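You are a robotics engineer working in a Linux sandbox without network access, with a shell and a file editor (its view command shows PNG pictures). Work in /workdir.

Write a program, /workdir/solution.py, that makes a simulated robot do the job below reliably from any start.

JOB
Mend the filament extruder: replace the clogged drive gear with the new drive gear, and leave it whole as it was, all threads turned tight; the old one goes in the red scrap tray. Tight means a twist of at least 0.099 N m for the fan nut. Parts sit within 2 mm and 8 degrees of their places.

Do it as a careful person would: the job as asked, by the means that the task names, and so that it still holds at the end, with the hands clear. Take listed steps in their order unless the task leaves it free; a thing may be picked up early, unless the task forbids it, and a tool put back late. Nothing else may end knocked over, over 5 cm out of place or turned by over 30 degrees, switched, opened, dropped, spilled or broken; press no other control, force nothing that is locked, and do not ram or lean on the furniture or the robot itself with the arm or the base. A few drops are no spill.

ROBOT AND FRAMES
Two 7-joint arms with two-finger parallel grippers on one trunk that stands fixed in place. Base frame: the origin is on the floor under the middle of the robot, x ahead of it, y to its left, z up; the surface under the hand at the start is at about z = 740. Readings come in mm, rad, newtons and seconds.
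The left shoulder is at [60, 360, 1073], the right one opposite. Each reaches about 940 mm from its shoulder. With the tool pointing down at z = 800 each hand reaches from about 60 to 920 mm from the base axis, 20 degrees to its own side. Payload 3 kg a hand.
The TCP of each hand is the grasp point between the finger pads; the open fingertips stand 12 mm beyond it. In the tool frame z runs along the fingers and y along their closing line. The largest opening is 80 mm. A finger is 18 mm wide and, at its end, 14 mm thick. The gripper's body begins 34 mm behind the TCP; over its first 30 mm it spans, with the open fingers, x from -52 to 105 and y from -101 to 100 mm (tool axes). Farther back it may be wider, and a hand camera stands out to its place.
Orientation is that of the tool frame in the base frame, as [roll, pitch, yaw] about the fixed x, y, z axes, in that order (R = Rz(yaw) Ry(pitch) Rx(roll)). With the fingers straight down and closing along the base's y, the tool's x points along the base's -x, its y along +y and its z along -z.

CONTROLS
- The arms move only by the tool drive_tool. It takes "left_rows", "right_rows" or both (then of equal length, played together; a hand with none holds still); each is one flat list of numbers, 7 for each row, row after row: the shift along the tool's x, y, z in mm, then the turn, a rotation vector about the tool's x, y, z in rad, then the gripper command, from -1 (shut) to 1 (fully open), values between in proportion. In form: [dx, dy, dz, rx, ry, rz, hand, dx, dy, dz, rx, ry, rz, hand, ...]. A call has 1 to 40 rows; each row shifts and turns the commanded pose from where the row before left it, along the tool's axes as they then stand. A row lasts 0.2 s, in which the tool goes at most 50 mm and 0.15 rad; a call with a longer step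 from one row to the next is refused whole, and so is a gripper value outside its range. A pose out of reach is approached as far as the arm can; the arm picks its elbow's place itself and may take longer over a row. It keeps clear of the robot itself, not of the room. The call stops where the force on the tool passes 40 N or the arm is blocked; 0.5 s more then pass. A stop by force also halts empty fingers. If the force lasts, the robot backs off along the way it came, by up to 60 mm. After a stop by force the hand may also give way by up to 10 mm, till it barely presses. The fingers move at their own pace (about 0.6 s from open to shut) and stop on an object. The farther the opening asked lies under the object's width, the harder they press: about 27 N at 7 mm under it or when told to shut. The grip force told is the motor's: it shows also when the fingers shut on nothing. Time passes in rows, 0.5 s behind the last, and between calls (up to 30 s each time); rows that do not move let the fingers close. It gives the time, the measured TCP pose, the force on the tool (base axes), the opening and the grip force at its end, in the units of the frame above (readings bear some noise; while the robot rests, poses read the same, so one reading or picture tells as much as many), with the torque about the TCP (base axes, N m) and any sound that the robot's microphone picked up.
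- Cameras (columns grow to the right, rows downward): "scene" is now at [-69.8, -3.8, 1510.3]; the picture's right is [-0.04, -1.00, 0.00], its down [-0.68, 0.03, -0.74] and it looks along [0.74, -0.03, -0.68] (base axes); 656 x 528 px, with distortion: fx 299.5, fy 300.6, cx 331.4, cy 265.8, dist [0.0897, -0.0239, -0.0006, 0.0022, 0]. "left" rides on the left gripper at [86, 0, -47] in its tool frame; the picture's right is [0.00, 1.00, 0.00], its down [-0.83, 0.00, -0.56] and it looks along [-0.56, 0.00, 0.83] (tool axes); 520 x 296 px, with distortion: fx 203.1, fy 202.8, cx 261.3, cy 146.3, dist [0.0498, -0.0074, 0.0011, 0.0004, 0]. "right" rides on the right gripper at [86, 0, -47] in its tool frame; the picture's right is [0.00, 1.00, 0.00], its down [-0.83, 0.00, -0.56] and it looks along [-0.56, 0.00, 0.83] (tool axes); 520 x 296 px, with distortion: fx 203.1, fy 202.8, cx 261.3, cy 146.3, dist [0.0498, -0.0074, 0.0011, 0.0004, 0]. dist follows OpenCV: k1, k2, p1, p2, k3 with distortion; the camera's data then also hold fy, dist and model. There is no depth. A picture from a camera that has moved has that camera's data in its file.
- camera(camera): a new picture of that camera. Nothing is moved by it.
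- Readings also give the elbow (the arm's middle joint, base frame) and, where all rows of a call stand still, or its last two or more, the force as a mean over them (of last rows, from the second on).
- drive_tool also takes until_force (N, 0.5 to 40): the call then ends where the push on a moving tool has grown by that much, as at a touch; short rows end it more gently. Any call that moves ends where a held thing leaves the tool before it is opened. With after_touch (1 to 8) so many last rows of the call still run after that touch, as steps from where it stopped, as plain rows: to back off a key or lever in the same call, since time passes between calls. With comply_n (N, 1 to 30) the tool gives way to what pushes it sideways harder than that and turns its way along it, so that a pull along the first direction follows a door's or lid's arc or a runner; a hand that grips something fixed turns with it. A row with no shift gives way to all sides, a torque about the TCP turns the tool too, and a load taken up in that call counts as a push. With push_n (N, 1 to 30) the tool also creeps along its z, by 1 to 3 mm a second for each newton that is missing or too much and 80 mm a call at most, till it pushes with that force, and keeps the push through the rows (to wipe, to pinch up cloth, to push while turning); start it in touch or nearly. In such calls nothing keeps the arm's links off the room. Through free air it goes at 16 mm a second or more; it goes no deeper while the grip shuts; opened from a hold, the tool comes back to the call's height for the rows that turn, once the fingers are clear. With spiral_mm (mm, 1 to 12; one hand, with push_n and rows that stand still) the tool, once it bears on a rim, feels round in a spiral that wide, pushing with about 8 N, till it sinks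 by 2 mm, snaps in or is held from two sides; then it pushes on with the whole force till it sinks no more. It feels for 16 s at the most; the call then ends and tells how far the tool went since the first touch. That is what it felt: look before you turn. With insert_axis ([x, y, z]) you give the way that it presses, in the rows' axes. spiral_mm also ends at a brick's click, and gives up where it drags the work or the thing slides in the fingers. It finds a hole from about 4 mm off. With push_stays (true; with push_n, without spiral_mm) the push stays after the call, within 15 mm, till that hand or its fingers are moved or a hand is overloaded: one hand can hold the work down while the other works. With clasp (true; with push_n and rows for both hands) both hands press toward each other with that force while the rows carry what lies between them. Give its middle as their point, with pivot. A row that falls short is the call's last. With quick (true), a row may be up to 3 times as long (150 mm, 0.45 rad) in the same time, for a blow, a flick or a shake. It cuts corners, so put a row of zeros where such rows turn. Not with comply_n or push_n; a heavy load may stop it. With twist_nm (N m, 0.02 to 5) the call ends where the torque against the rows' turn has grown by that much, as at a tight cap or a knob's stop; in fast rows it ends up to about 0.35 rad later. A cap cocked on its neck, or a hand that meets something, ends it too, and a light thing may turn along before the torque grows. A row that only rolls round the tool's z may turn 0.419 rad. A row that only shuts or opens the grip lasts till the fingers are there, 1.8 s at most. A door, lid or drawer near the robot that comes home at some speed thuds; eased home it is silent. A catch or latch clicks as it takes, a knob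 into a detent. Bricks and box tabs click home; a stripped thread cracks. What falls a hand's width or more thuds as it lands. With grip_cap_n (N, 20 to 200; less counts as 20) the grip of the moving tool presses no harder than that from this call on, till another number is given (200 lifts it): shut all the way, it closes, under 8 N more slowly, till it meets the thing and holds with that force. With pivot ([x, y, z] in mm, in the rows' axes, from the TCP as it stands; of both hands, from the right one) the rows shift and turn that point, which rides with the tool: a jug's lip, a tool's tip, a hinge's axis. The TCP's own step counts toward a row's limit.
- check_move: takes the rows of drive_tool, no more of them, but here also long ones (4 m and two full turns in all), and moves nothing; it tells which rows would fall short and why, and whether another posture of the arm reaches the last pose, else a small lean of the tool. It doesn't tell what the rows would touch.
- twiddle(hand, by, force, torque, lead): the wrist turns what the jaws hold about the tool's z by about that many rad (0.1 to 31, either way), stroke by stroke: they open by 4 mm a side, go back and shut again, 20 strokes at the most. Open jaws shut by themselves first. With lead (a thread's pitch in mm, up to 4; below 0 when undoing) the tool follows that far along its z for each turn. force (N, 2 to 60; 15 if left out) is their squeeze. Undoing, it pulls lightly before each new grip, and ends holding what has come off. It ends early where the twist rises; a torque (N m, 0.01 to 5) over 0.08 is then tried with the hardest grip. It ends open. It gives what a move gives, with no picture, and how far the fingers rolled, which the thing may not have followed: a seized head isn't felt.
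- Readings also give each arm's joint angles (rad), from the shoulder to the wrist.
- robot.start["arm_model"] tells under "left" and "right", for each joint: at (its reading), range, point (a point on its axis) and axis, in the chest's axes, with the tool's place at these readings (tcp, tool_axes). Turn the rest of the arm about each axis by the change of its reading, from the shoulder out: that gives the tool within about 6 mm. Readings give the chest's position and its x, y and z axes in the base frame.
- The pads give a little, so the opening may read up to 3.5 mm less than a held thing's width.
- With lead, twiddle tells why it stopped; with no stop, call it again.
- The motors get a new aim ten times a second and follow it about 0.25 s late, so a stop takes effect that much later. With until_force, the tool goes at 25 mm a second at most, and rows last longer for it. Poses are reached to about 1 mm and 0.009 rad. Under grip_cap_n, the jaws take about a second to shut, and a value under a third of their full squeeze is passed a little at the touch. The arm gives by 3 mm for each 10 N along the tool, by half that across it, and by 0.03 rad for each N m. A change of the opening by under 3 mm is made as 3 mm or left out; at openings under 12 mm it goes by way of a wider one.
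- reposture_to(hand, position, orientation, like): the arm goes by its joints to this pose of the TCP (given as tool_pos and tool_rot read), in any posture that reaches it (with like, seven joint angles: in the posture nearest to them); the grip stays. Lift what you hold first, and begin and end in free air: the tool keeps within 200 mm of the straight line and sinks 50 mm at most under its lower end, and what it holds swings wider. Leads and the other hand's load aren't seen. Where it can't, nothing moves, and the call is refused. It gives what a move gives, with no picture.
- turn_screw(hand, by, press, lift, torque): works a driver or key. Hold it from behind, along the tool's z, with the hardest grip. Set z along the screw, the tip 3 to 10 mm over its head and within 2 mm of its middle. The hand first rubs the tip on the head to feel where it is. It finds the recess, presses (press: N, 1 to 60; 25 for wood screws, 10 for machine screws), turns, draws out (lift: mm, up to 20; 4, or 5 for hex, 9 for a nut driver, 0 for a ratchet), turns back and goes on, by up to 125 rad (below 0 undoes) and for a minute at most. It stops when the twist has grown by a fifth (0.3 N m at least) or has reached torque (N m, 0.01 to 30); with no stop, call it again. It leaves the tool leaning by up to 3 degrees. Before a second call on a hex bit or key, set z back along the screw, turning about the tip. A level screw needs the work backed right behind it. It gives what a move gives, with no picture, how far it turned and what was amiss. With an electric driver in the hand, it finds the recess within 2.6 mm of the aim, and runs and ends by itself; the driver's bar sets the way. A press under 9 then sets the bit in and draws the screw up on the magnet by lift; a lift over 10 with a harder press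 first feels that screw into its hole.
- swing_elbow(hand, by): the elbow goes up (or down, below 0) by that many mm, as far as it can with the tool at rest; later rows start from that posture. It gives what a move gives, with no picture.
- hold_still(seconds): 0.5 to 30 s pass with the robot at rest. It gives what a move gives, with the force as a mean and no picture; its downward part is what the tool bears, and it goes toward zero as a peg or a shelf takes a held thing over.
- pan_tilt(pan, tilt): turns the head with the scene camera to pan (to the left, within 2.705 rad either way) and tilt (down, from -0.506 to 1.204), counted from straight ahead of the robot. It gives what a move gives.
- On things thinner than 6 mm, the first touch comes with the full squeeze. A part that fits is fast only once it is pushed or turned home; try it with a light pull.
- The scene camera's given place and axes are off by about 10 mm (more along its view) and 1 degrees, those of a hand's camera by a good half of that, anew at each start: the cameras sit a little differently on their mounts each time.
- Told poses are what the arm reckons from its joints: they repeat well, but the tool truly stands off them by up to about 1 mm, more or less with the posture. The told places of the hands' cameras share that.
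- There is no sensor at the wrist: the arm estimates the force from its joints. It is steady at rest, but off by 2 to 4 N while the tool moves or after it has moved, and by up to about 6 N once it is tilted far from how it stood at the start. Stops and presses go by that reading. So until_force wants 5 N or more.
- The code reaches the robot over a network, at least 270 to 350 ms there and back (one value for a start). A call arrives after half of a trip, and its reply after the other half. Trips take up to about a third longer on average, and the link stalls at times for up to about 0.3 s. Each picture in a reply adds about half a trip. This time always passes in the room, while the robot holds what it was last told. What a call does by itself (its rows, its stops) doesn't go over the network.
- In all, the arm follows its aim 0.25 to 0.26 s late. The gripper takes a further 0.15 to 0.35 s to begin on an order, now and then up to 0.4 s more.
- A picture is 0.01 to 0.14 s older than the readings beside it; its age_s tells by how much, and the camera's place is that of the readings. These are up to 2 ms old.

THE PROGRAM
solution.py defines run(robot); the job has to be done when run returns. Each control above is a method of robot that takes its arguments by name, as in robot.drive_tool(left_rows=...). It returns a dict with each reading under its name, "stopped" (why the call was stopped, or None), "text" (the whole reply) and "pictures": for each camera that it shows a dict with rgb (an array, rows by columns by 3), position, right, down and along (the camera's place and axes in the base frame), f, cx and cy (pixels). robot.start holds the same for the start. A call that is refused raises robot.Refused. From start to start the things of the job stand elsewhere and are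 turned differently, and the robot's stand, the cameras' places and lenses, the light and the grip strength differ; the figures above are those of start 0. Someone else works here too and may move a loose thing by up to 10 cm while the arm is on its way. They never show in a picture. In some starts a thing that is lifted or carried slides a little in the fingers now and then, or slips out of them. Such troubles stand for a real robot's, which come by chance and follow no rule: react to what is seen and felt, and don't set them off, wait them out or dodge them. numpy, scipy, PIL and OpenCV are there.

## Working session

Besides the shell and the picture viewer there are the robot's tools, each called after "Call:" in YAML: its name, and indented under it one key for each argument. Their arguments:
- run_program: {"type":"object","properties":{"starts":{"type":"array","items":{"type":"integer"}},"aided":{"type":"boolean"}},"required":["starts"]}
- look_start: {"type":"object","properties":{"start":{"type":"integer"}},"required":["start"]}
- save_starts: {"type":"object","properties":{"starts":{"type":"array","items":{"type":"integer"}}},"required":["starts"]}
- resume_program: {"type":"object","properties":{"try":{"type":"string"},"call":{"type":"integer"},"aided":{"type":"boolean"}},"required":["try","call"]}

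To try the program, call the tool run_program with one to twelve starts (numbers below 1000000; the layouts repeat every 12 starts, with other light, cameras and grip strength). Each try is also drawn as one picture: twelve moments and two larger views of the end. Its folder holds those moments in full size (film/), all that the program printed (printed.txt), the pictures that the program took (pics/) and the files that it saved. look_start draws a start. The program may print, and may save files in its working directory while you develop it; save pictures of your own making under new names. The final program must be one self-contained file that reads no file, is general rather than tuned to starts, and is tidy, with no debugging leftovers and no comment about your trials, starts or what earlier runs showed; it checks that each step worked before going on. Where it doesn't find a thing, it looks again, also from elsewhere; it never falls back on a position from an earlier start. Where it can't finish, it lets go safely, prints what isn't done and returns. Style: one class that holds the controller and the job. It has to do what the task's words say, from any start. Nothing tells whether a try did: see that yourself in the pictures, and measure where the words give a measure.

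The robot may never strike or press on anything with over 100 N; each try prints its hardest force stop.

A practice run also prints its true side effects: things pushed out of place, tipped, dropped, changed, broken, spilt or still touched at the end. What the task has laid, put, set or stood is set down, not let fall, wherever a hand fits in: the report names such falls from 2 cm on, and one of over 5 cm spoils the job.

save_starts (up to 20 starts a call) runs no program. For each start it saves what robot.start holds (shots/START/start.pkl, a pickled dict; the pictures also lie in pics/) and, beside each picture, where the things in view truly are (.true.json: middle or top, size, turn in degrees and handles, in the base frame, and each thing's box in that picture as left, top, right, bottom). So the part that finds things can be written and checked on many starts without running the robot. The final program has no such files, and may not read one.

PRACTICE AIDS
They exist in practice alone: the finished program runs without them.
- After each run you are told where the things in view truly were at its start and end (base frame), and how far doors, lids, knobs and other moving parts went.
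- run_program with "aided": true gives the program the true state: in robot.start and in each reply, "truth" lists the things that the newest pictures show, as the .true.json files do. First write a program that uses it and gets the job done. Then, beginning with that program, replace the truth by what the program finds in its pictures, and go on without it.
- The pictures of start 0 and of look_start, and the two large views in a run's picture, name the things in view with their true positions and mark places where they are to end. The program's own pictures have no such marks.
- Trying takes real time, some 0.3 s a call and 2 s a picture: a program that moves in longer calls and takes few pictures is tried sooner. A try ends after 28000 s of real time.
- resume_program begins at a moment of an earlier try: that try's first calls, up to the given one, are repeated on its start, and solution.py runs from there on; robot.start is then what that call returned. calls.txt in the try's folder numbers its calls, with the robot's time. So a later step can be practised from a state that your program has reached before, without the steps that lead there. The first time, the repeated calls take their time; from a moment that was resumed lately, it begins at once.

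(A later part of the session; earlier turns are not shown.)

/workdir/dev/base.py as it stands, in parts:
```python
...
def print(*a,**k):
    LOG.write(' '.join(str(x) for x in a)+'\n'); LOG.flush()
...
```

View /workdir/pics/m1.png

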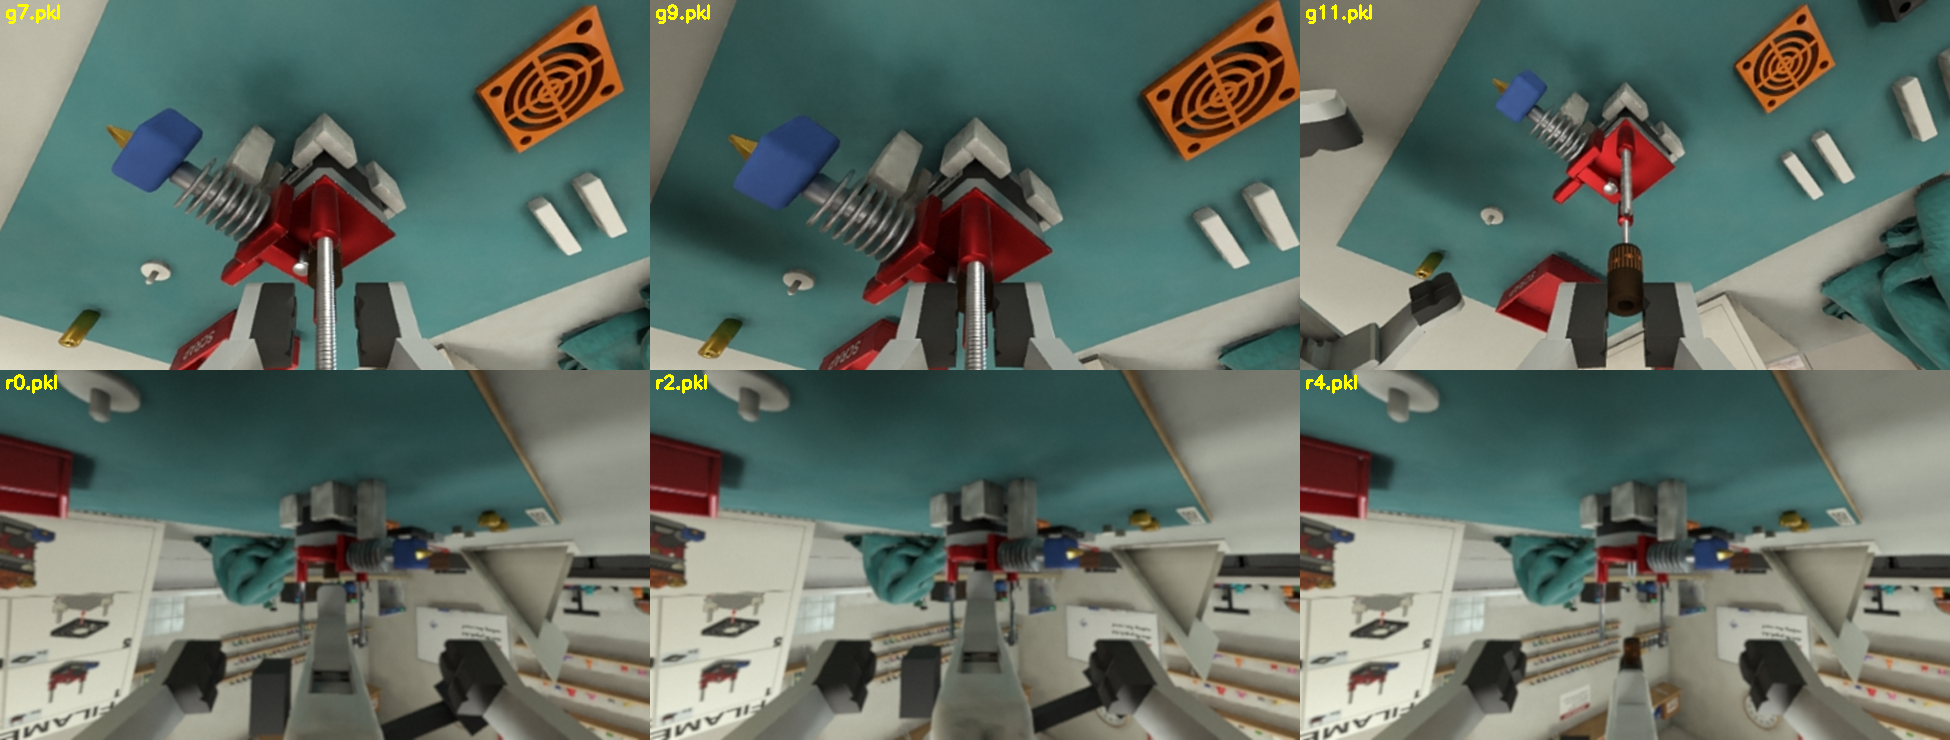

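```bash
cd /workdir; cat > dev/v0.py <<'E'
import numpy as np, cv2, pickle
from scipy.spatial.transform import Rotation as Rot
from scipy.optimize import least_squares
def Rz(a): return np.array([[np.cos(a),-np.sin(a),0],[np.sin(a),np.cos(a),0],[0,0,1.]])
def load(path):
    d=pickle.load(open(path,'rb')); p=d['pic']
    v=dict(rgb=p['rgb'],img=cv2.GaussianBlur(p['rgb'].astype(np.float32),(0,0),0.6),p=np.array(p['position'],float),R=Rot.from_matrix(np.array([p['right'],p['down'],p['along']]).T).as_matrix(),K=(p['f'],p['fy'],p['cx'],p['cy']),dist=np.array(p['dist']),last=d['last'],truth=d['truth'],name=path)
    return v
def cam(v,m): return v['p']+v['R']@m[:3], v['R']@Rot.from_rotvec(m[3:6]).as_matrix()
def proj(v,m,P):
    p,R=cam(v,m); Q=(P-p)@R; z=np.maximum(Q[...,2],1); x=Q[...,0]/z;y=Q[...,1]/z
    k1,k2,p1,p2,k3=v['dist']; r=np.minimum(x*x+y*y,3.5); g=1+r*(k1+r*(k2+r*k3))
    fx,fy,cx,cy=v['K']
    return np.stack([cx+fx*(x*g+2*p1*x*y+p2*(r+2*x*x)),cy+fy*(y*g+p1*(r+2*y*y)+2*p2*x*y)],-1)
def ray(v,m,uv):
    fx,fy,cx,cy=v['K']; p,R=cam(v,m)
    xy=cv2.undistortPoints(np.array(uv,float).reshape(-1,1,2),np.array([[fx,0,cx],[0,fy,cy],[0,0,1]]),v['dist']).reshape(-1,2)
    return p,np.c_[xy,np.ones(len(xy))]@R.T
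def onplane(v,m,uv,z):
    p,d=ray(v,m,uv); return p+d*((z-p[2])/d[:,2:])
def search(v,uv,n,reach):
    s=np.arange(-reach-1,reach+1.01,0.5); t=n[:,::-1]*[1,-1]
    prof=0
    for a in(-0.8,0,0.8):
        q=(uv[:,None]+a*t[:,None]+s[None,:,None]*n[:,None]).astype(np.float32)
        prof=prof+cv2.remap(v['img'],q[...,0],q[...,1],cv2.INTER_CUBIC,borderMode=cv2.BORDER_REPLICATE)/3
    g=np.linalg.norm(prof[:,2:]-prof[:,:-2],axis=2); s=s[1:-1]
    peak=(g[:,1:-1]>=g[:,:-2])&(g[:,1:-1]>=g[:,2:])
    sc=peak*np.minimum(g[:,1:-1],60)*np.exp(-0.5*(s[1:-1]/(0.7*reach))**2)
    k=sc.argmax(1)+1;i=np.arange(len(k)); a,b,c=g[i,k-1],g[i,k],g[i,k+1]
    d=s[k]+0.25*(a-c)/np.minimum(a-2*b+c,-1e-6)
    w=np.clip((b-3)/15,0,1)*(sc.max(1)>0)
    return np.where(w>0,d,0),w
def seg(a,b,st=2.):
    a=np.array(a,float);b=np.array(b,float);n=max(2,int(np.linalg.norm(b-a)/st)); u=(np.arange(n)+.5)/n
    return np.c_[a+u[:,None]*(b-a),np.tile((b-a)/np.linalg.norm(b-a),(n,1))]
def circ(c,r,n=16):
    a=np.arange(n)*2*np.pi/n
    return np.c_[c[0]+r*np.cos(a),c[1]+r*np.sin(a),np.full(n,c[2]),-np.sin(a),np.cos(a),0*a]
def rectify(v,m,C,z,half,sc=8,yaw=0):
    hx,hy=(half,half) if np.isscalar(half) else half
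    a=np.arange(hx,-hx,-1/sc); b=np.arange(hy,-hy,-1/sc); X,Y=np.meshgrid(a,b,indexing='ij')
    P=np.stack([X,Y,0*X],-1)@Rz(yaw).T+[C[0],C[1],z]
    q=proj(v,m,P).astype(np.float32)
    return cv2.remap(v['rgb'],q[...,0],q[...,1],cv2.INTER_CUBIC)
def grid(im,half,sc,st=5,lab=None):
    hx,hy=(half,half) if np.isscalar(half) else half
    o=im.copy()
    for k in range(-int(hx//st)*st,int(hx)+1,st):
        r=int(round((hx-k)*sc)); cv2.line(o,(0,r),(o.shape[1],r),(255,255,0),1); cv2.putText(im,str(k),(0,r),0,0.35,(255,255,255)); cv2.putText(o,str(k),(0,r),0,0.35,(255,255,255))
    for k in range(-int(hy//st)*st,int(hy)+1,st):
        c=int(round((hy-k)*sc)); cv2.line(o,(c,0),(c,o.shape[0]),(255,255,0),1); cv2.putText(im,str(k),(c,10),0,0.35,(255,255,255));cv2.putText(o,str(k),(c,10),0,0.35,(255,255,255))
    o=cv2.addWeighted(o,0.25,im,0.75,0)
    if lab: cv2.putText(o,lab,(30,30),0,0.6,(0,255,255),2)
    return o
E
cat > dev/cal0.py <<'E'
import sys; sys.path.insert(0,'/workdir/dev')
from v0 import *
def orange(v):
    r,g,b=np.moveaxis(v['img'],2,0); return (r>1.45*g)&(g>1.5*b)&(r>70)&(g>0.33*r)
def calib(files,C0,verbose=True):
    V=[load(f) for f in files]
    obs=[]
    for v in V:
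        m=cv2.morphologyEx(orange(v).astype(np.uint8),cv2.MORPH_CLOSE,np.ones((7,7)))
        n,l,st,ce=cv2.connectedComponentsWithStats(m); k=1+st[1:,4].argmax(); obs.append(ce[k])
    f=lambda x:np.r_[np.concatenate([proj(v,x,np.array([C0[0],C0[1],847.]))-o for v,o in zip(V,obs)])/2,x[:3]/10,x[3:]/0.005]
    x=least_squares(f,np.zeros(6),x_scale=[1,1,1,.01,.01,.01]).x
    x=np.r_[x,C0[0],C0[1],0,0]
    G=np.vstack([seg((20,-4,847),(20,19,847)),seg((4,20,847),(19,20,847)),seg((-20,4,847),(-20,-19,847)),seg((-4,-20,847),(-19,-20,847)),circ((15.5,15.5,847),2.5),circ((-15.5,-15.5,847),2.5),circ((15.5,-15.5,860),2.3),circ((-15.5,15.5,860),2.3),
       seg((190,-260,748),(190,260,748),8),seg((-110,260,748),(190,260,748),8),seg((-110,-260,748),(190,-260,748),8)])
    W=lambda x,P:P@Rz(x[8]).T+[x[6],x[7],x[9]]
    for reach in(8,6,5,4,3,2,2,1.5):
        O=[]
        for v in V:
            uv=proj(v,x,W(x,G[:,:3])); t=proj(v,x,W(x,G[:,:3]+0.1*G[:,3:]))-uv; n=t[:,::-1]*[1,-1]/(np.linalg.norm(t,axis=1)[:,None]+1e-9)
            ok=(uv[:,0]>5)&(uv[:,0]<515)&(uv[:,1]>5)&(uv[:,1]<290)
            d,w=search(v,uv[ok],n[ok],reach); O.append((v,G[ok,:3],uv[ok]+d[:,None]*n[ok],n[ok],w))
        f=lambda x:np.r_[np.concatenate([((proj(v,x,W(x,P))-q)*n).sum(1)*w for v,P,q,n,w in O]),x[9]/3]
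        r=least_squares(f,x,loss='cauchy',f_scale=reach/4,x_scale=[1,1,1,.01,.01,.01,1,1,.01,1]); x=r.x
    if verbose: print(files[0],np.round(x[:3],2),np.round(x[3:6]*1000,1),np.round(x[6:8],2),round(x[8]*1000,1),round(x[9],2),'med',np.median(abs(r.fun)).round(3))
    return x
if __name__=='__main__':
    out={}
    for s,C in((0,(765,130)),(1,(765,30)),(2,(715,-20)),(7,(715,30))):
        out[s]=calib([f'runs/004_start{s}/v{i}.pkl' for i in range(7)],C)
        if s in(1,7): out['b%d'%s]=calib([f'runs/006_start{s}/v{i}.pkl' for i in (0,1,3,4,6)],C)
    pickle.dump(out,open('dev/cal.pkl','wb'))
E
python3 dev/cal0.py
```

```text
runs/004_start0/v0.pkl [-3.38  1.95 18.79] [ 9.5 11.6 -5.3] [765.28 129.58] 3.6 -0.09 med 0.26
runs/004_start1/v0.pkl [ 0.21  8.09 -5.56] [-3.2  0.7  2.3] [764.72  30.11] 0.8 0.09 med 0.253
runs/006_start1/v0.pkl [ 0.24  8.05 -5.74] [-3.2 -1.3  3.6] [764.8  29.7] -2.6 -0.05 med 0.309
runs/004_start2/v0.pkl [ 0.51 -0.14 -2.35] [-3.9 13.8 -9.3] [715.88 -19.6 ] 5.6 -0.01 med 0.282
runs/004_start7/v0.pkl [-0.02  4.37 12.35] [1.8 8.4 0.7] [714.36  29.92] -0.2 0.17 med 0.197
runs/006_start7/v0.pkl [-1.48  4.84 12.49] [ 3.2 13.3 -4.6] [713.77  30.06] 5.4 0.07 med 0.224
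```

```bash
cd /workdir; cat > dev/t.py <<'E'
import sys; sys.path.insert(0,'/workdir/dev')
from v0 import *
c=pickle.load(open('dev/cal.pkl','rb')); x=c[1]
ims=[]
for n in (0,2,4,6):
    v=load(f'runs/004_start1/v{n}.pkl')
    ims.append(grid(rectify(v,x,x[6:8]+[40,0],748,(170,280),1.7),(170,280),1.7,20,f'v{n}'))
a=np.vstack([np.hstack(ims[:2]),np.hstack(ims[2:])])
ims=[]
for n in (1,2,5,6):
    v=load(f'runs/004_start1/v{n}.pkl')
    ims.append(grid(rectify(v,x,x[6:8],847,28,8.5),28,8.5,5,f'v{n}'))
b=np.hstack(ims)
cv2.imwrite('pics/m1.png',np.vstack([a[:,:1904],b[:,:1904]])[:,:,::-1])
E
python3 dev/t.py
```

```text
(no output)
```

View /workdir/pics/m1.png

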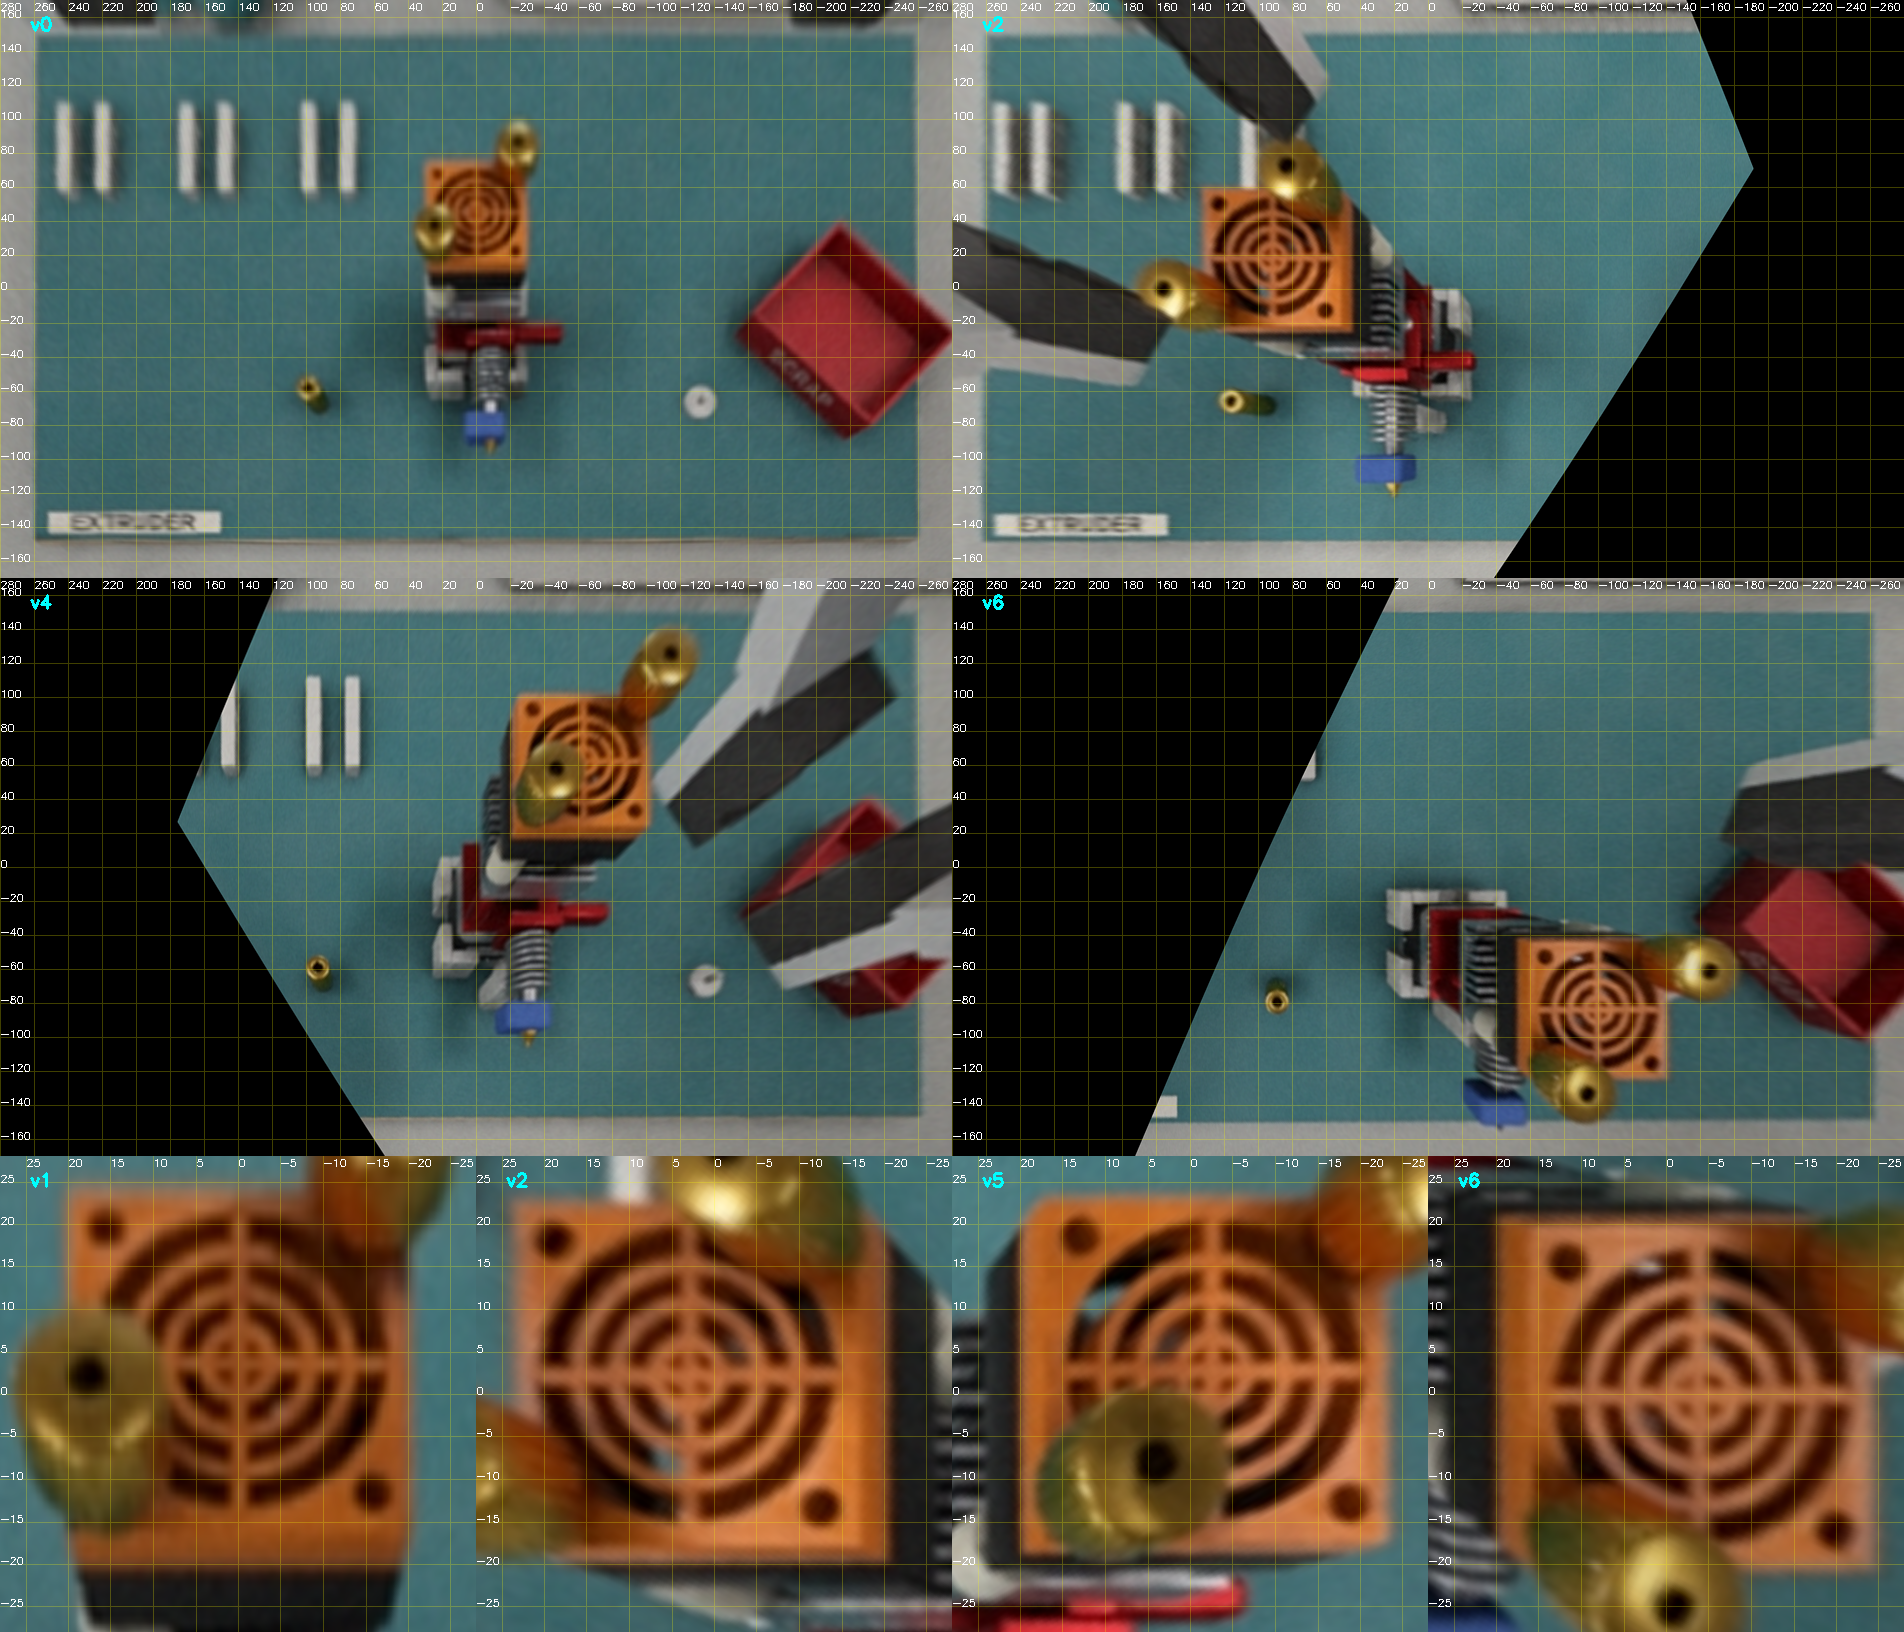

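```bash
cd /workdir; cat > dev/v1.py <<'E'
from v0 import *
def box_edges(lo,hi,st):
    out=[]
    for ax in range(3):
        i,j=(ax+1)%3,(ax+2)%3
        if hi[ax]-lo[ax]<2.5: continue
        for u in{lo[i],hi[i]}:
            for w in{lo[j],hi[j]}:
                a=np.zeros(3);a[i]=u;a[j]=w;b=a.copy();a[ax]=lo[ax]+0.7;b[ax]=hi[ax]-0.7
                out.append(seg(a,b,st))
    return np.vstack(out)
def body(boxes=(),rods=(),marks=(),hide_boxes=(),hide_rods=(),st=2.):
    e=[np.zeros((0,6))]+list(marks)
    for b in boxes: e.append(box_edges(b[0::2],b[1::2],st))
    for x,y,r,z0,z1 in rods:
        e+=[circ((x,y,z),r,max(10,int(4*r))) for z in(z0,z1)]
    return dict(edges=np.vstack(e),rods=list(rods),boxes=np.array(list(boxes)+list(hide_boxes),float).reshape(-1,6),solid_rods=np.array(list(rods)+list(hide_rods),float).reshape(-1,5))
def outline(b,eye):
    e=[b['edges']]
    for x,y,r,z0,z1 in b['rods']:
        d=eye[:2]-(x,y); L=np.hypot(*d)
        if L>1.5*r:
            for s in(-1,1):
                a=np.arctan2(d[1],d[0])+s*np.arccos(r/L); px,py=x+r*np.cos(a),y+r*np.sin(a)
                e.append(seg((px,py,z0+.7),(px,py,z1-.7),1.5))
    return np.vstack(e)
def hidden(b,P,eye,shrink=0.15):
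    D=eye-P; D=np.where(abs(D)<1e-9,1e-9,D); out=np.zeros(len(P),bool)
    if len(b['boxes']):
        t0=(b['boxes'][None,:,0::2]+shrink-P[:,None])/D[:,None]; t1=(b['boxes'][None,:,1::2]-shrink-P[:,None])/D[:,None]
        out|=(np.maximum(np.minimum(t0,t1).max(2),0)<np.minimum(np.maximum(t0,t1).min(2),1)).any(1)
    for x,y,r,z0,z1 in b['solid_rods']:
        o=P[:,:2]-(x,y); a=(D[:,:2]**2).sum(1); h=(o*D[:,:2]).sum(1); q=h*h-a*((o*o).sum(1)-(r-shrink)**2)
        s=np.sqrt(np.maximum(q,0)); u0=(z0+shrink-P[:,2])/D[:,2];u1=(z1-shrink-P[:,2])/D[:,2]
        out|=(q>0)&(np.maximum(np.maximum((-h-s)/a,np.minimum(u0,u1)),0)<np.minimum(np.minimum((-h+s)/a,np.maximum(u0,u1)),1))
    return out
def visible(v,m,b,pose,others):
    eye=cam(v,m)[0]; p,R=pose; e=outline(b,(eye-p)@R); e=e[~hidden(b,e[:,:3],(eye-p)@R)]
    W=e[:,:3]@R.T+p; uv=proj(v,m,W); h,w=v['rgb'].shape[:2]
    ok=(uv[:,0]>3)&(uv[:,0]<w-4)&(uv[:,1]>3)&(uv[:,1]<h-4)&((W-eye)@cam(v,m)[1][:,2]>20)
    e,W,uv=e[ok],W[ok],uv[ok]; ok=np.ones(len(e),bool)
    for o,(q,S) in others: ok&=~hidden(o,(W-q)@S,(eye-q)@S,-0.5)
    e,W,uv=e[ok],W[ok],uv[ok]
    t=proj(v,m,W+0.1*e[:,3:]@R.T)-uv
    return e[:,:3],uv,t[:,::-1]*[1,-1]/(np.linalg.norm(t,axis=1)[:,None]+1e-9)
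def tool_of(v):
    h=v.get('hand','left'); L=v['last']
    return np.array(L[h+'_tool_pos']),Rot.from_euler('xyz',L[h+'_tool_rot']).as_matrix()
def fingers(v):
    g=v['last'][v.get('hand','left')+'_finger_gap']/2
    return body(hide_boxes=[b for s in(1,-1) for b in((-10,10,*sorted((s*(g-1),s*(g+15))),-9,12.5),(-13,13,*sorted((s*(g+2),s*(g+30))),-70,-6))]),tool_of(v)
def score(v,uv,n):
    if 'gx' not in v: v['gx']=cv2.Sobel(v['img'],-1,1,0)/8; v['gy']=cv2.Sobel(v['img'],-1,0,1)/8
    q=uv.astype(np.float32)
    g=cv2.remap(v['gx'],q[...,0],q[...,1],cv2.INTER_LINEAR)*n[:,0,None]+cv2.remap(v['gy'],q[...,0],q[...,1],cv2.INTER_LINEAR)*n[:,1,None]
    g=np.linalg.norm(g,axis=-1); return (g/(g+15)).mean(-1)
def arcs(r,z,gap=1.4):
    c=circ((0,0,z),r,int(r*3.2)//4*4+4); return c[(abs(c[:,0])>gap)&(abs(c[:,1])>gap)]
def guard(rs=(17.8,15.3,13,10.7,8.4,6.1),hr=2.25,hs=15.5,H=5):
    return body(boxes=[(-20,20,-20,20,0,H)],marks=[arcs(r,H) for r in rs]+[circ((a*hs,b*hs,H),hr,12) for a in(1,-1) for b in(1,-1)])
def draw(v,m,items,sc=3,crop=None):
    im=cv2.resize(v['rgb'],None,fx=sc,fy=sc,interpolation=cv2.INTER_CUBIC); allp=[]
    for k,(b,pose) in enumerate(items):
        P,uv,n=visible(v,m,b,pose,[o for j,o in enumerate(items) if j!=k]+[fingers(v)]); allp.append(uv)
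        for q in uv: cv2.circle(im,tuple(np.round(((q+.5)*sc-.5)*16).astype(int)),14,(0,255,0) if k%2 else (255,0,255),-1,cv2.LINE_AA,4)
    return im
E
cat > dev/cal1.py <<'E'
import sys; sys.path.insert(0,'/workdir/dev')
from v1 import *
from cal0 import orange
NUT=body(marks=[circ((0,0,13),2.3,14)],hide_rods=[(0,0,8,0,13)])
def items(x,G):
    R=Rz(x[8]); c=np.array([x[6],x[7],748+x[9]])
    return [(G,(c+[0,0,94],R))]+[(NUT,(c+R@[s*15.5,-s*15.5,99],R)) for s in(1,-1)]+[(BOARD,(c,R))]
BOARD=body(marks=[seg((190,-260,0),(190,260,0),6),seg((-110,260,0),(190,260,0),6),seg((-110,-260,0),(190,-260,0),6)])
def calib(files,C0,G=guard(),hand='left'):
    V=[load(f) for f in files]; obs=[]
    for v in V:
        v['hand']=hand
        m=cv2.morphologyEx(orange(v).astype(np.uint8),cv2.MORPH_CLOSE,np.ones((7,7)))
        n,l,st,ce=cv2.connectedComponentsWithStats(m); k=1+st[1:,4].argmax(); obs.append(ce[k])
    x=np.r_[np.zeros(6),C0,0,0]
    f=lambda m:np.r_[np.concatenate([proj(v,m,np.array([C0[0],C0[1],845.]))-o for v,o in zip(V,obs)])/2,m[:3]/10,m[3:]/0.005]
    x[:6]=least_squares(f,np.zeros(6),x_scale=[1,1,1,.01,.01,.01]).x
    O=[]
    for v in V:
        it=items(x,G); P,uv,n=visible(v,x,*it[0],it[1:3]+[fingers(v)])
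        g=np.stack(np.meshgrid(np.arange(-10,10.1,.7),np.arange(-10,10.1,.7),[.95,.975,1,1.025,1.05]),-1).reshape(-1,3)
        c=uv.mean(0); cand=c+(uv-c)*g[:,2,None,None]+g[:,None,:2]; s=score(v,cand,n); O.append((v,P,cand[s.argmax()]))
    f=lambda x:np.r_[np.concatenate([(proj(v,x,P@Rz(x[8]).T+items(x,G)[0][1][0])-q).ravel()/len(P)**.5 for v,P,q in O]),x[3:6]/0.02,x[9]/1,x[8]/0.01]
    x=least_squares(f,x,x_scale=[1,1,1,.01,.01,.01,1,1,.01,1]).x
    for reach,nb in((1.5,3),(1.5,3),(4,4),(2,4),(1.5,4),(1.5,4)):
        O=[];it=items(x,G)
        for v in V:
            for k in range(nb):
                P,uv,n=visible(v,x,*it[k],it[:k]+it[k+1:]+[fingers(v)])
                if len(P): d,w=search(v,uv,n,reach if k==3 else 1.5); O.append((v,k,P,uv+d[:,None]*n,n,w))
        def f(x):
            it=items(x,G); return np.r_[np.concatenate([((proj(v,x,P@it[k][1][1].T+it[k][1][0])-q)*n).sum(1)*w for v,k,P,q,n,w in O]),x[9]/1]
        r=least_squares(f,x,loss='cauchy',f_scale=reach/4,x_scale=[1,1,1,.01,.01,.01,1,1,.01,1]); x=r.x
    print(files[0],np.round(x[:3],2),np.round(x[3:6]*1000,1),np.round(x[6:8],2),round(x[8]*1000,1),round(x[9],2),'med',np.median(abs(r.fun)).round(3))
    return x
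if __name__=='__main__':
    out={}
    for s,C in((0,(765,130)),(1,(765,30)),(2,(715,-20)),(7,(715,30))):
        out[s]=calib([f'runs/004_start{s}/v{i}.pkl' for i in range(7)],C)
        if s in(1,7): out['b%d'%s]=calib([f'runs/006_start{s}/v{i}.pkl' for i in (0,1,3,4,6)],C)
    pickle.dump(out,open('dev/cal.pkl','wb'))
E
time python3 dev/cal1.py; cat > dev/t.py <<'E'
import sys; sys.path.insert(0,'/workdir/dev')
from v1 import *
c=pickle.load(open('dev/cal.pkl','rb'))
rows=[]
for s in (0,7):
    x=c[s];ims=[]
    for n in (1,2,5,6):
        v=load(f'runs/004_start{s}/v{n}.pkl')
        ims.append(grid(rectify(v,x,x[6:8],847+x[9],24,10,x[8]),24,10,5,f'v{n}'))
    rows.append(np.hstack(ims))
cv2.imwrite('pics/m1.png',np.vstack(rows)[:,:,::-1])
E
python3 dev/t.py
```

```text
runs/004_start0/v0.pkl [-2.37 -1.86 18.46] [0.7 5.1 4.7] [765.3  129.42] -7.8 0.01 med 0.359
runs/004_start1/v0.pkl [ 1.    3.62 -7.22] [-11.9  -1.2   2.6] [765.69  29.99] 2.1 -0.03 med 0.429
runs/006_start1/v0.pkl [ 0.57  3.2  -7.26] [-12.2  -4.7   9.7] [765.04  29.26] -5.7 -0.02 med 0.408
runs/004_start2/v0.pkl [ 1.07 -4.74 -3.35] [-12.7   9.8  -4.3] [715.9  -19.82] -0.1 -0.01 med 0.411
runs/004_start7/v0.pkl [ 0.92  0.19 11.91] [-7.   4.   7.6] [714.21  30.12] -6.6 0.07 med 0.391
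runs/006_start7/v0.pkl [ 1.15  0.03 11.71] [-6.9  4.9  5.3] [714.4   30.23] -3.3 0.04 med 0.396
real	0m10.367s
user	0m15.615s
sys	0m1.017s
```

View /workdir/pics/m1.png

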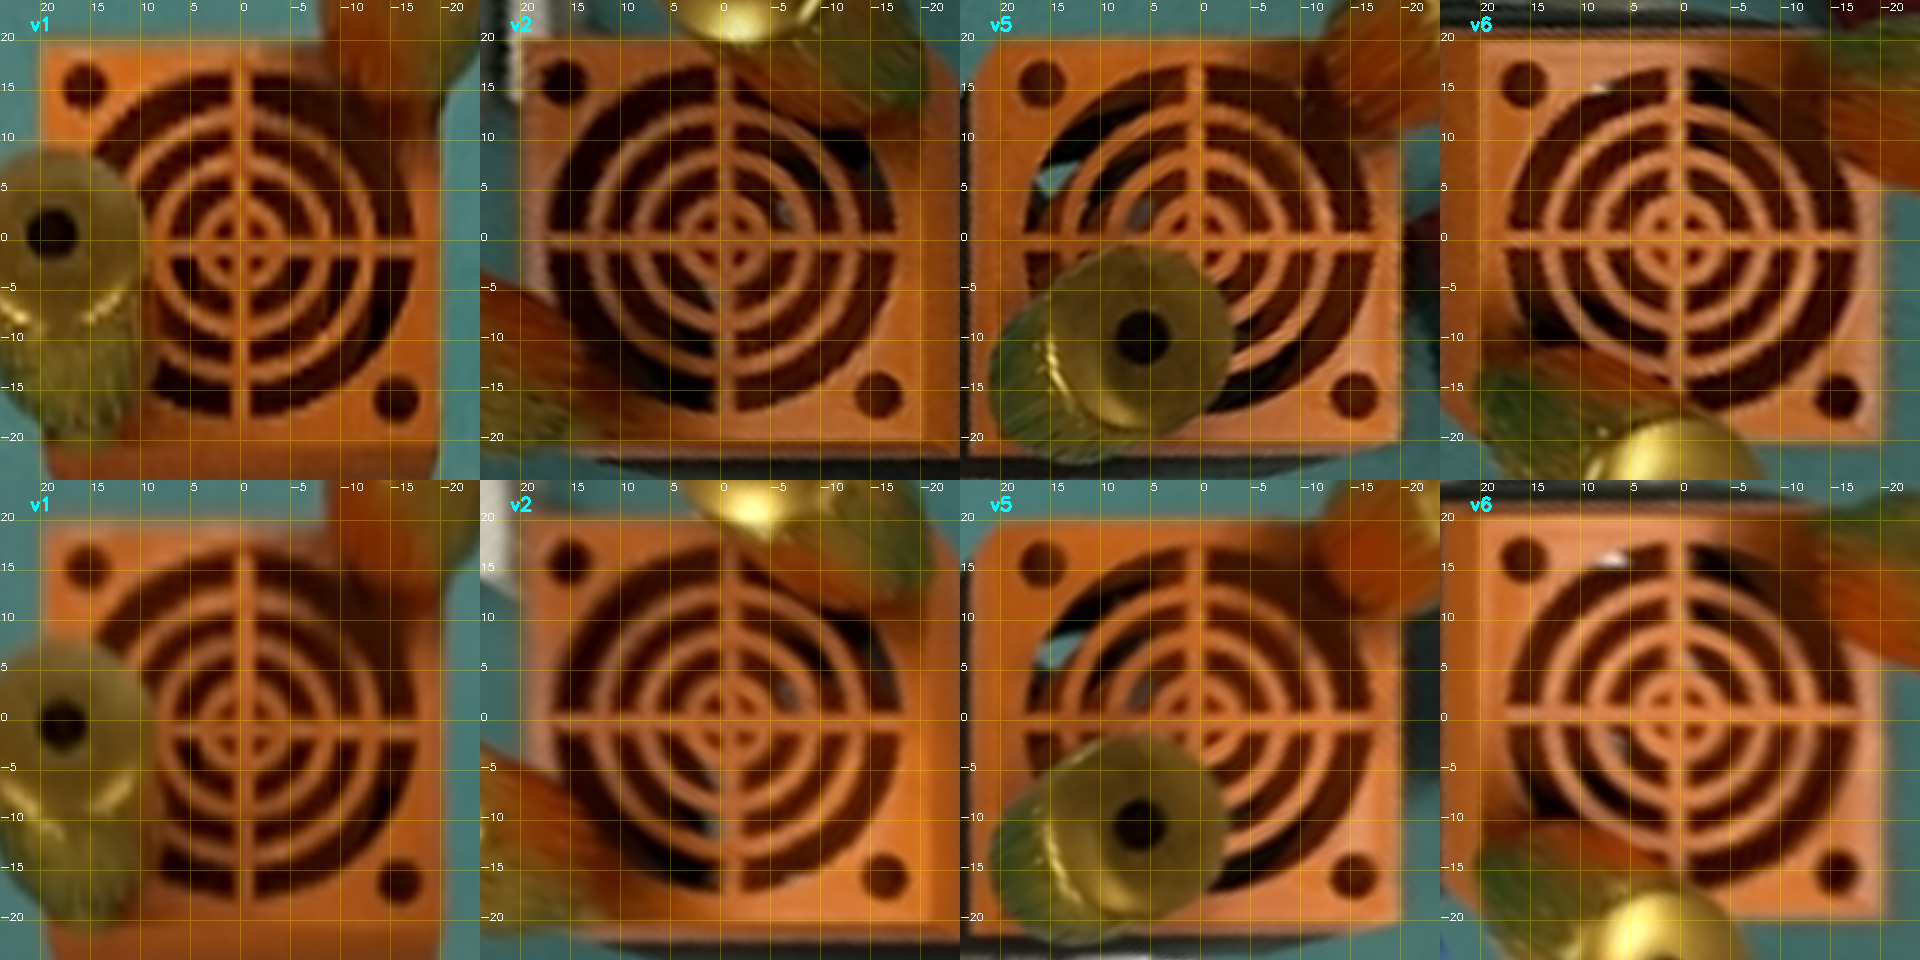

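```bash
cd /workdir; ls; ls dev runs; wc -l dev/*.py; cat dev/base.py
```

```text
dev
pics
runs
shots
solution.py
start0
dev:
base.py
cal.pkl
cal0.py
cal1.py
exp1.py
exp2.py
exp3.py
exp4.py
exp5.py
mont.py
t.py
v0.py
v1.py

runs:
002_start0
003_start0
004_start0
004_start1
004_start2
004_start7
005_start1
005_start7
006_start1
006_start7
007_start7
   68 dev/base.py
   32 dev/cal0.py
   41 dev/cal1.py
   30 dev/exp1.py
   18 dev/exp2.py
   35 dev/exp3.py
   45 dev/exp4.py
   19 dev/exp5.py
   15 dev/mont.py
   11 dev/t.py
   55 dev/v0.py
   66 dev/v1.py
  435 total
import numpy as np, cv2, pickle, os
from scipy.spatial.transform import Rotation as Rot

def Rz(a): return Rot.from_euler('z',a).as_matrix()
DOWN=np.diag([-1.,1.,-1.])
def down(yaw=0.,pitch=0.):
    return Rz(yaw)@Rot.from_euler('y',pitch).as_matrix()@DOWN
Z=lambda z:np.array([0,0,float(z)])
LOG=open('log.txt','w')
def print(*a,**k):
    LOG.write(' '.join(str(x) for x in a)+'\n'); LOG.flush()
class Base:
    def __init__(s,robot,h='left'):
        s.robot=robot; s.last=robot.start; s.h=h
        s.grip={h:(-1 if s.last[h+'_grip_force']>8 else s.last[h+'_finger_gap']/40-1) for h in('left','right')}
        s.cmd={h:s.pose(h) for h in('left','right')}
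        s.q=[]
    def note(s,r):
        if 'left_tool_pos' in r: s.last=r
        return r
    def pose(s,h=None):
        h=h or s.h
        return np.array(s.last[h+'_tool_pos'],float), Rot.from_euler('xyz',s.last[h+'_tool_rot']).as_matrix()
    def to(s,p=None,R=None,step=45,w=None,turn=0.14):
        h=s.h;p0,R0=s.cmd[h]
        p=p0 if p is None else np.array(p,float); R=R0 if R is None else R
        if w is not None: s.grip[h]=w/40-1
        v=Rot.from_matrix(R0.T@R).as_rotvec()
        n=int(max(1,np.ceil(np.linalg.norm(p-p0)/step),np.ceil(np.linalg.norm(v)/turn)))
        Rc=R0
        for i in range(n):
            s.q.append(list(Rc.T@((p-p0)/n))+list(v/n)+[s.grip[h]])
            Rc=Rc@Rot.from_rotvec(v/n).as_matrix()
        s.cmd[h]=(p,R); return s
    def up(s,dz,step=20): return s.to(s.cmd[s.h][0]+Z(dz),step=step)
    def roll(s,yaw,dz=0.,rate=0.41):
        n=int(np.ceil(abs(yaw)/rate)); p,R=s.cmd[s.h]
        s.q+=[[0,0,-dz/n,0,0,-yaw/n,s.grip[s.h]]]*n
        s.cmd[s.h]=(p+Z(dz),Rz(yaw)@R); return s
    def hand(s,w):
        s.grip[s.h]=w/40-1; s.q.append([0]*6+[s.grip[s.h]]); return s
    def wait(s,n=1):
        s.q+=[[0]*6+[s.grip[s.h]]]*n; return s
    def go(s,tag='',**kw):
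        rows,s.q=s.q,[];h=s.h
        for i in range(0,len(rows),40):
            r=s.note(s.robot.drive_tool(**{h+'_rows':[float(x) for row in rows[i:i+40] for x in row]},**kw))
            if r['stopped']: break
        s.say(tag)
        p,R=s.pose()
        if r['stopped'] or 'push_n' in kw or np.linalg.norm(p-s.cmd[h][0])>4 or Rot.from_matrix(R@s.cmd[h][1].T).magnitude()>0.05:
            s.cmd[h]=(p,R); print('   resync')
        return r
    def shot(s,name,c=None,*names):
        c=c or s.h
        r=s.robot.camera(camera=c)
        d=dict(pic=r['pictures'][c],last={k:v for k,v in s.last.items() if k not in('pictures','arm_model')},truth=r.get('truth'),cam=c)
        pickle.dump(d,open(name+'.pkl','wb'))
        s.truth=r.get('truth') or []
        return r
    def say(s,tag):
        r=s.last;h=s.h;p,R=s.pose()
        print(tag,'t',r['time'],'p',r[h+'_tool_pos'],'e',np.round(p-s.cmd[h][0],1),np.round(1000*Rot.from_matrix(R@s.cmd[h][1].T).as_rotvec()),'F',r[h+'_contact_force'],'T',r[h+'_torque'],'gap',r[h+'_finger_gap'],'gf',r[h+'_grip_force'],'q7',r[h+'_joint angles'][6],flush=True)
        for l in r['text'].split('\n'):
            if not l.startswith(('time','left_','right_','chest','head','left joints','right joints','stops so')): print('   >>',l)
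    def tr(s,*names):
        for t in s.truth:
            if any(n in t['name'] for n in names): print('   T',t['name'],t.get('centre'),t.get('yaw'),t.get('tilt'),t.get('foot_top_z'))
```

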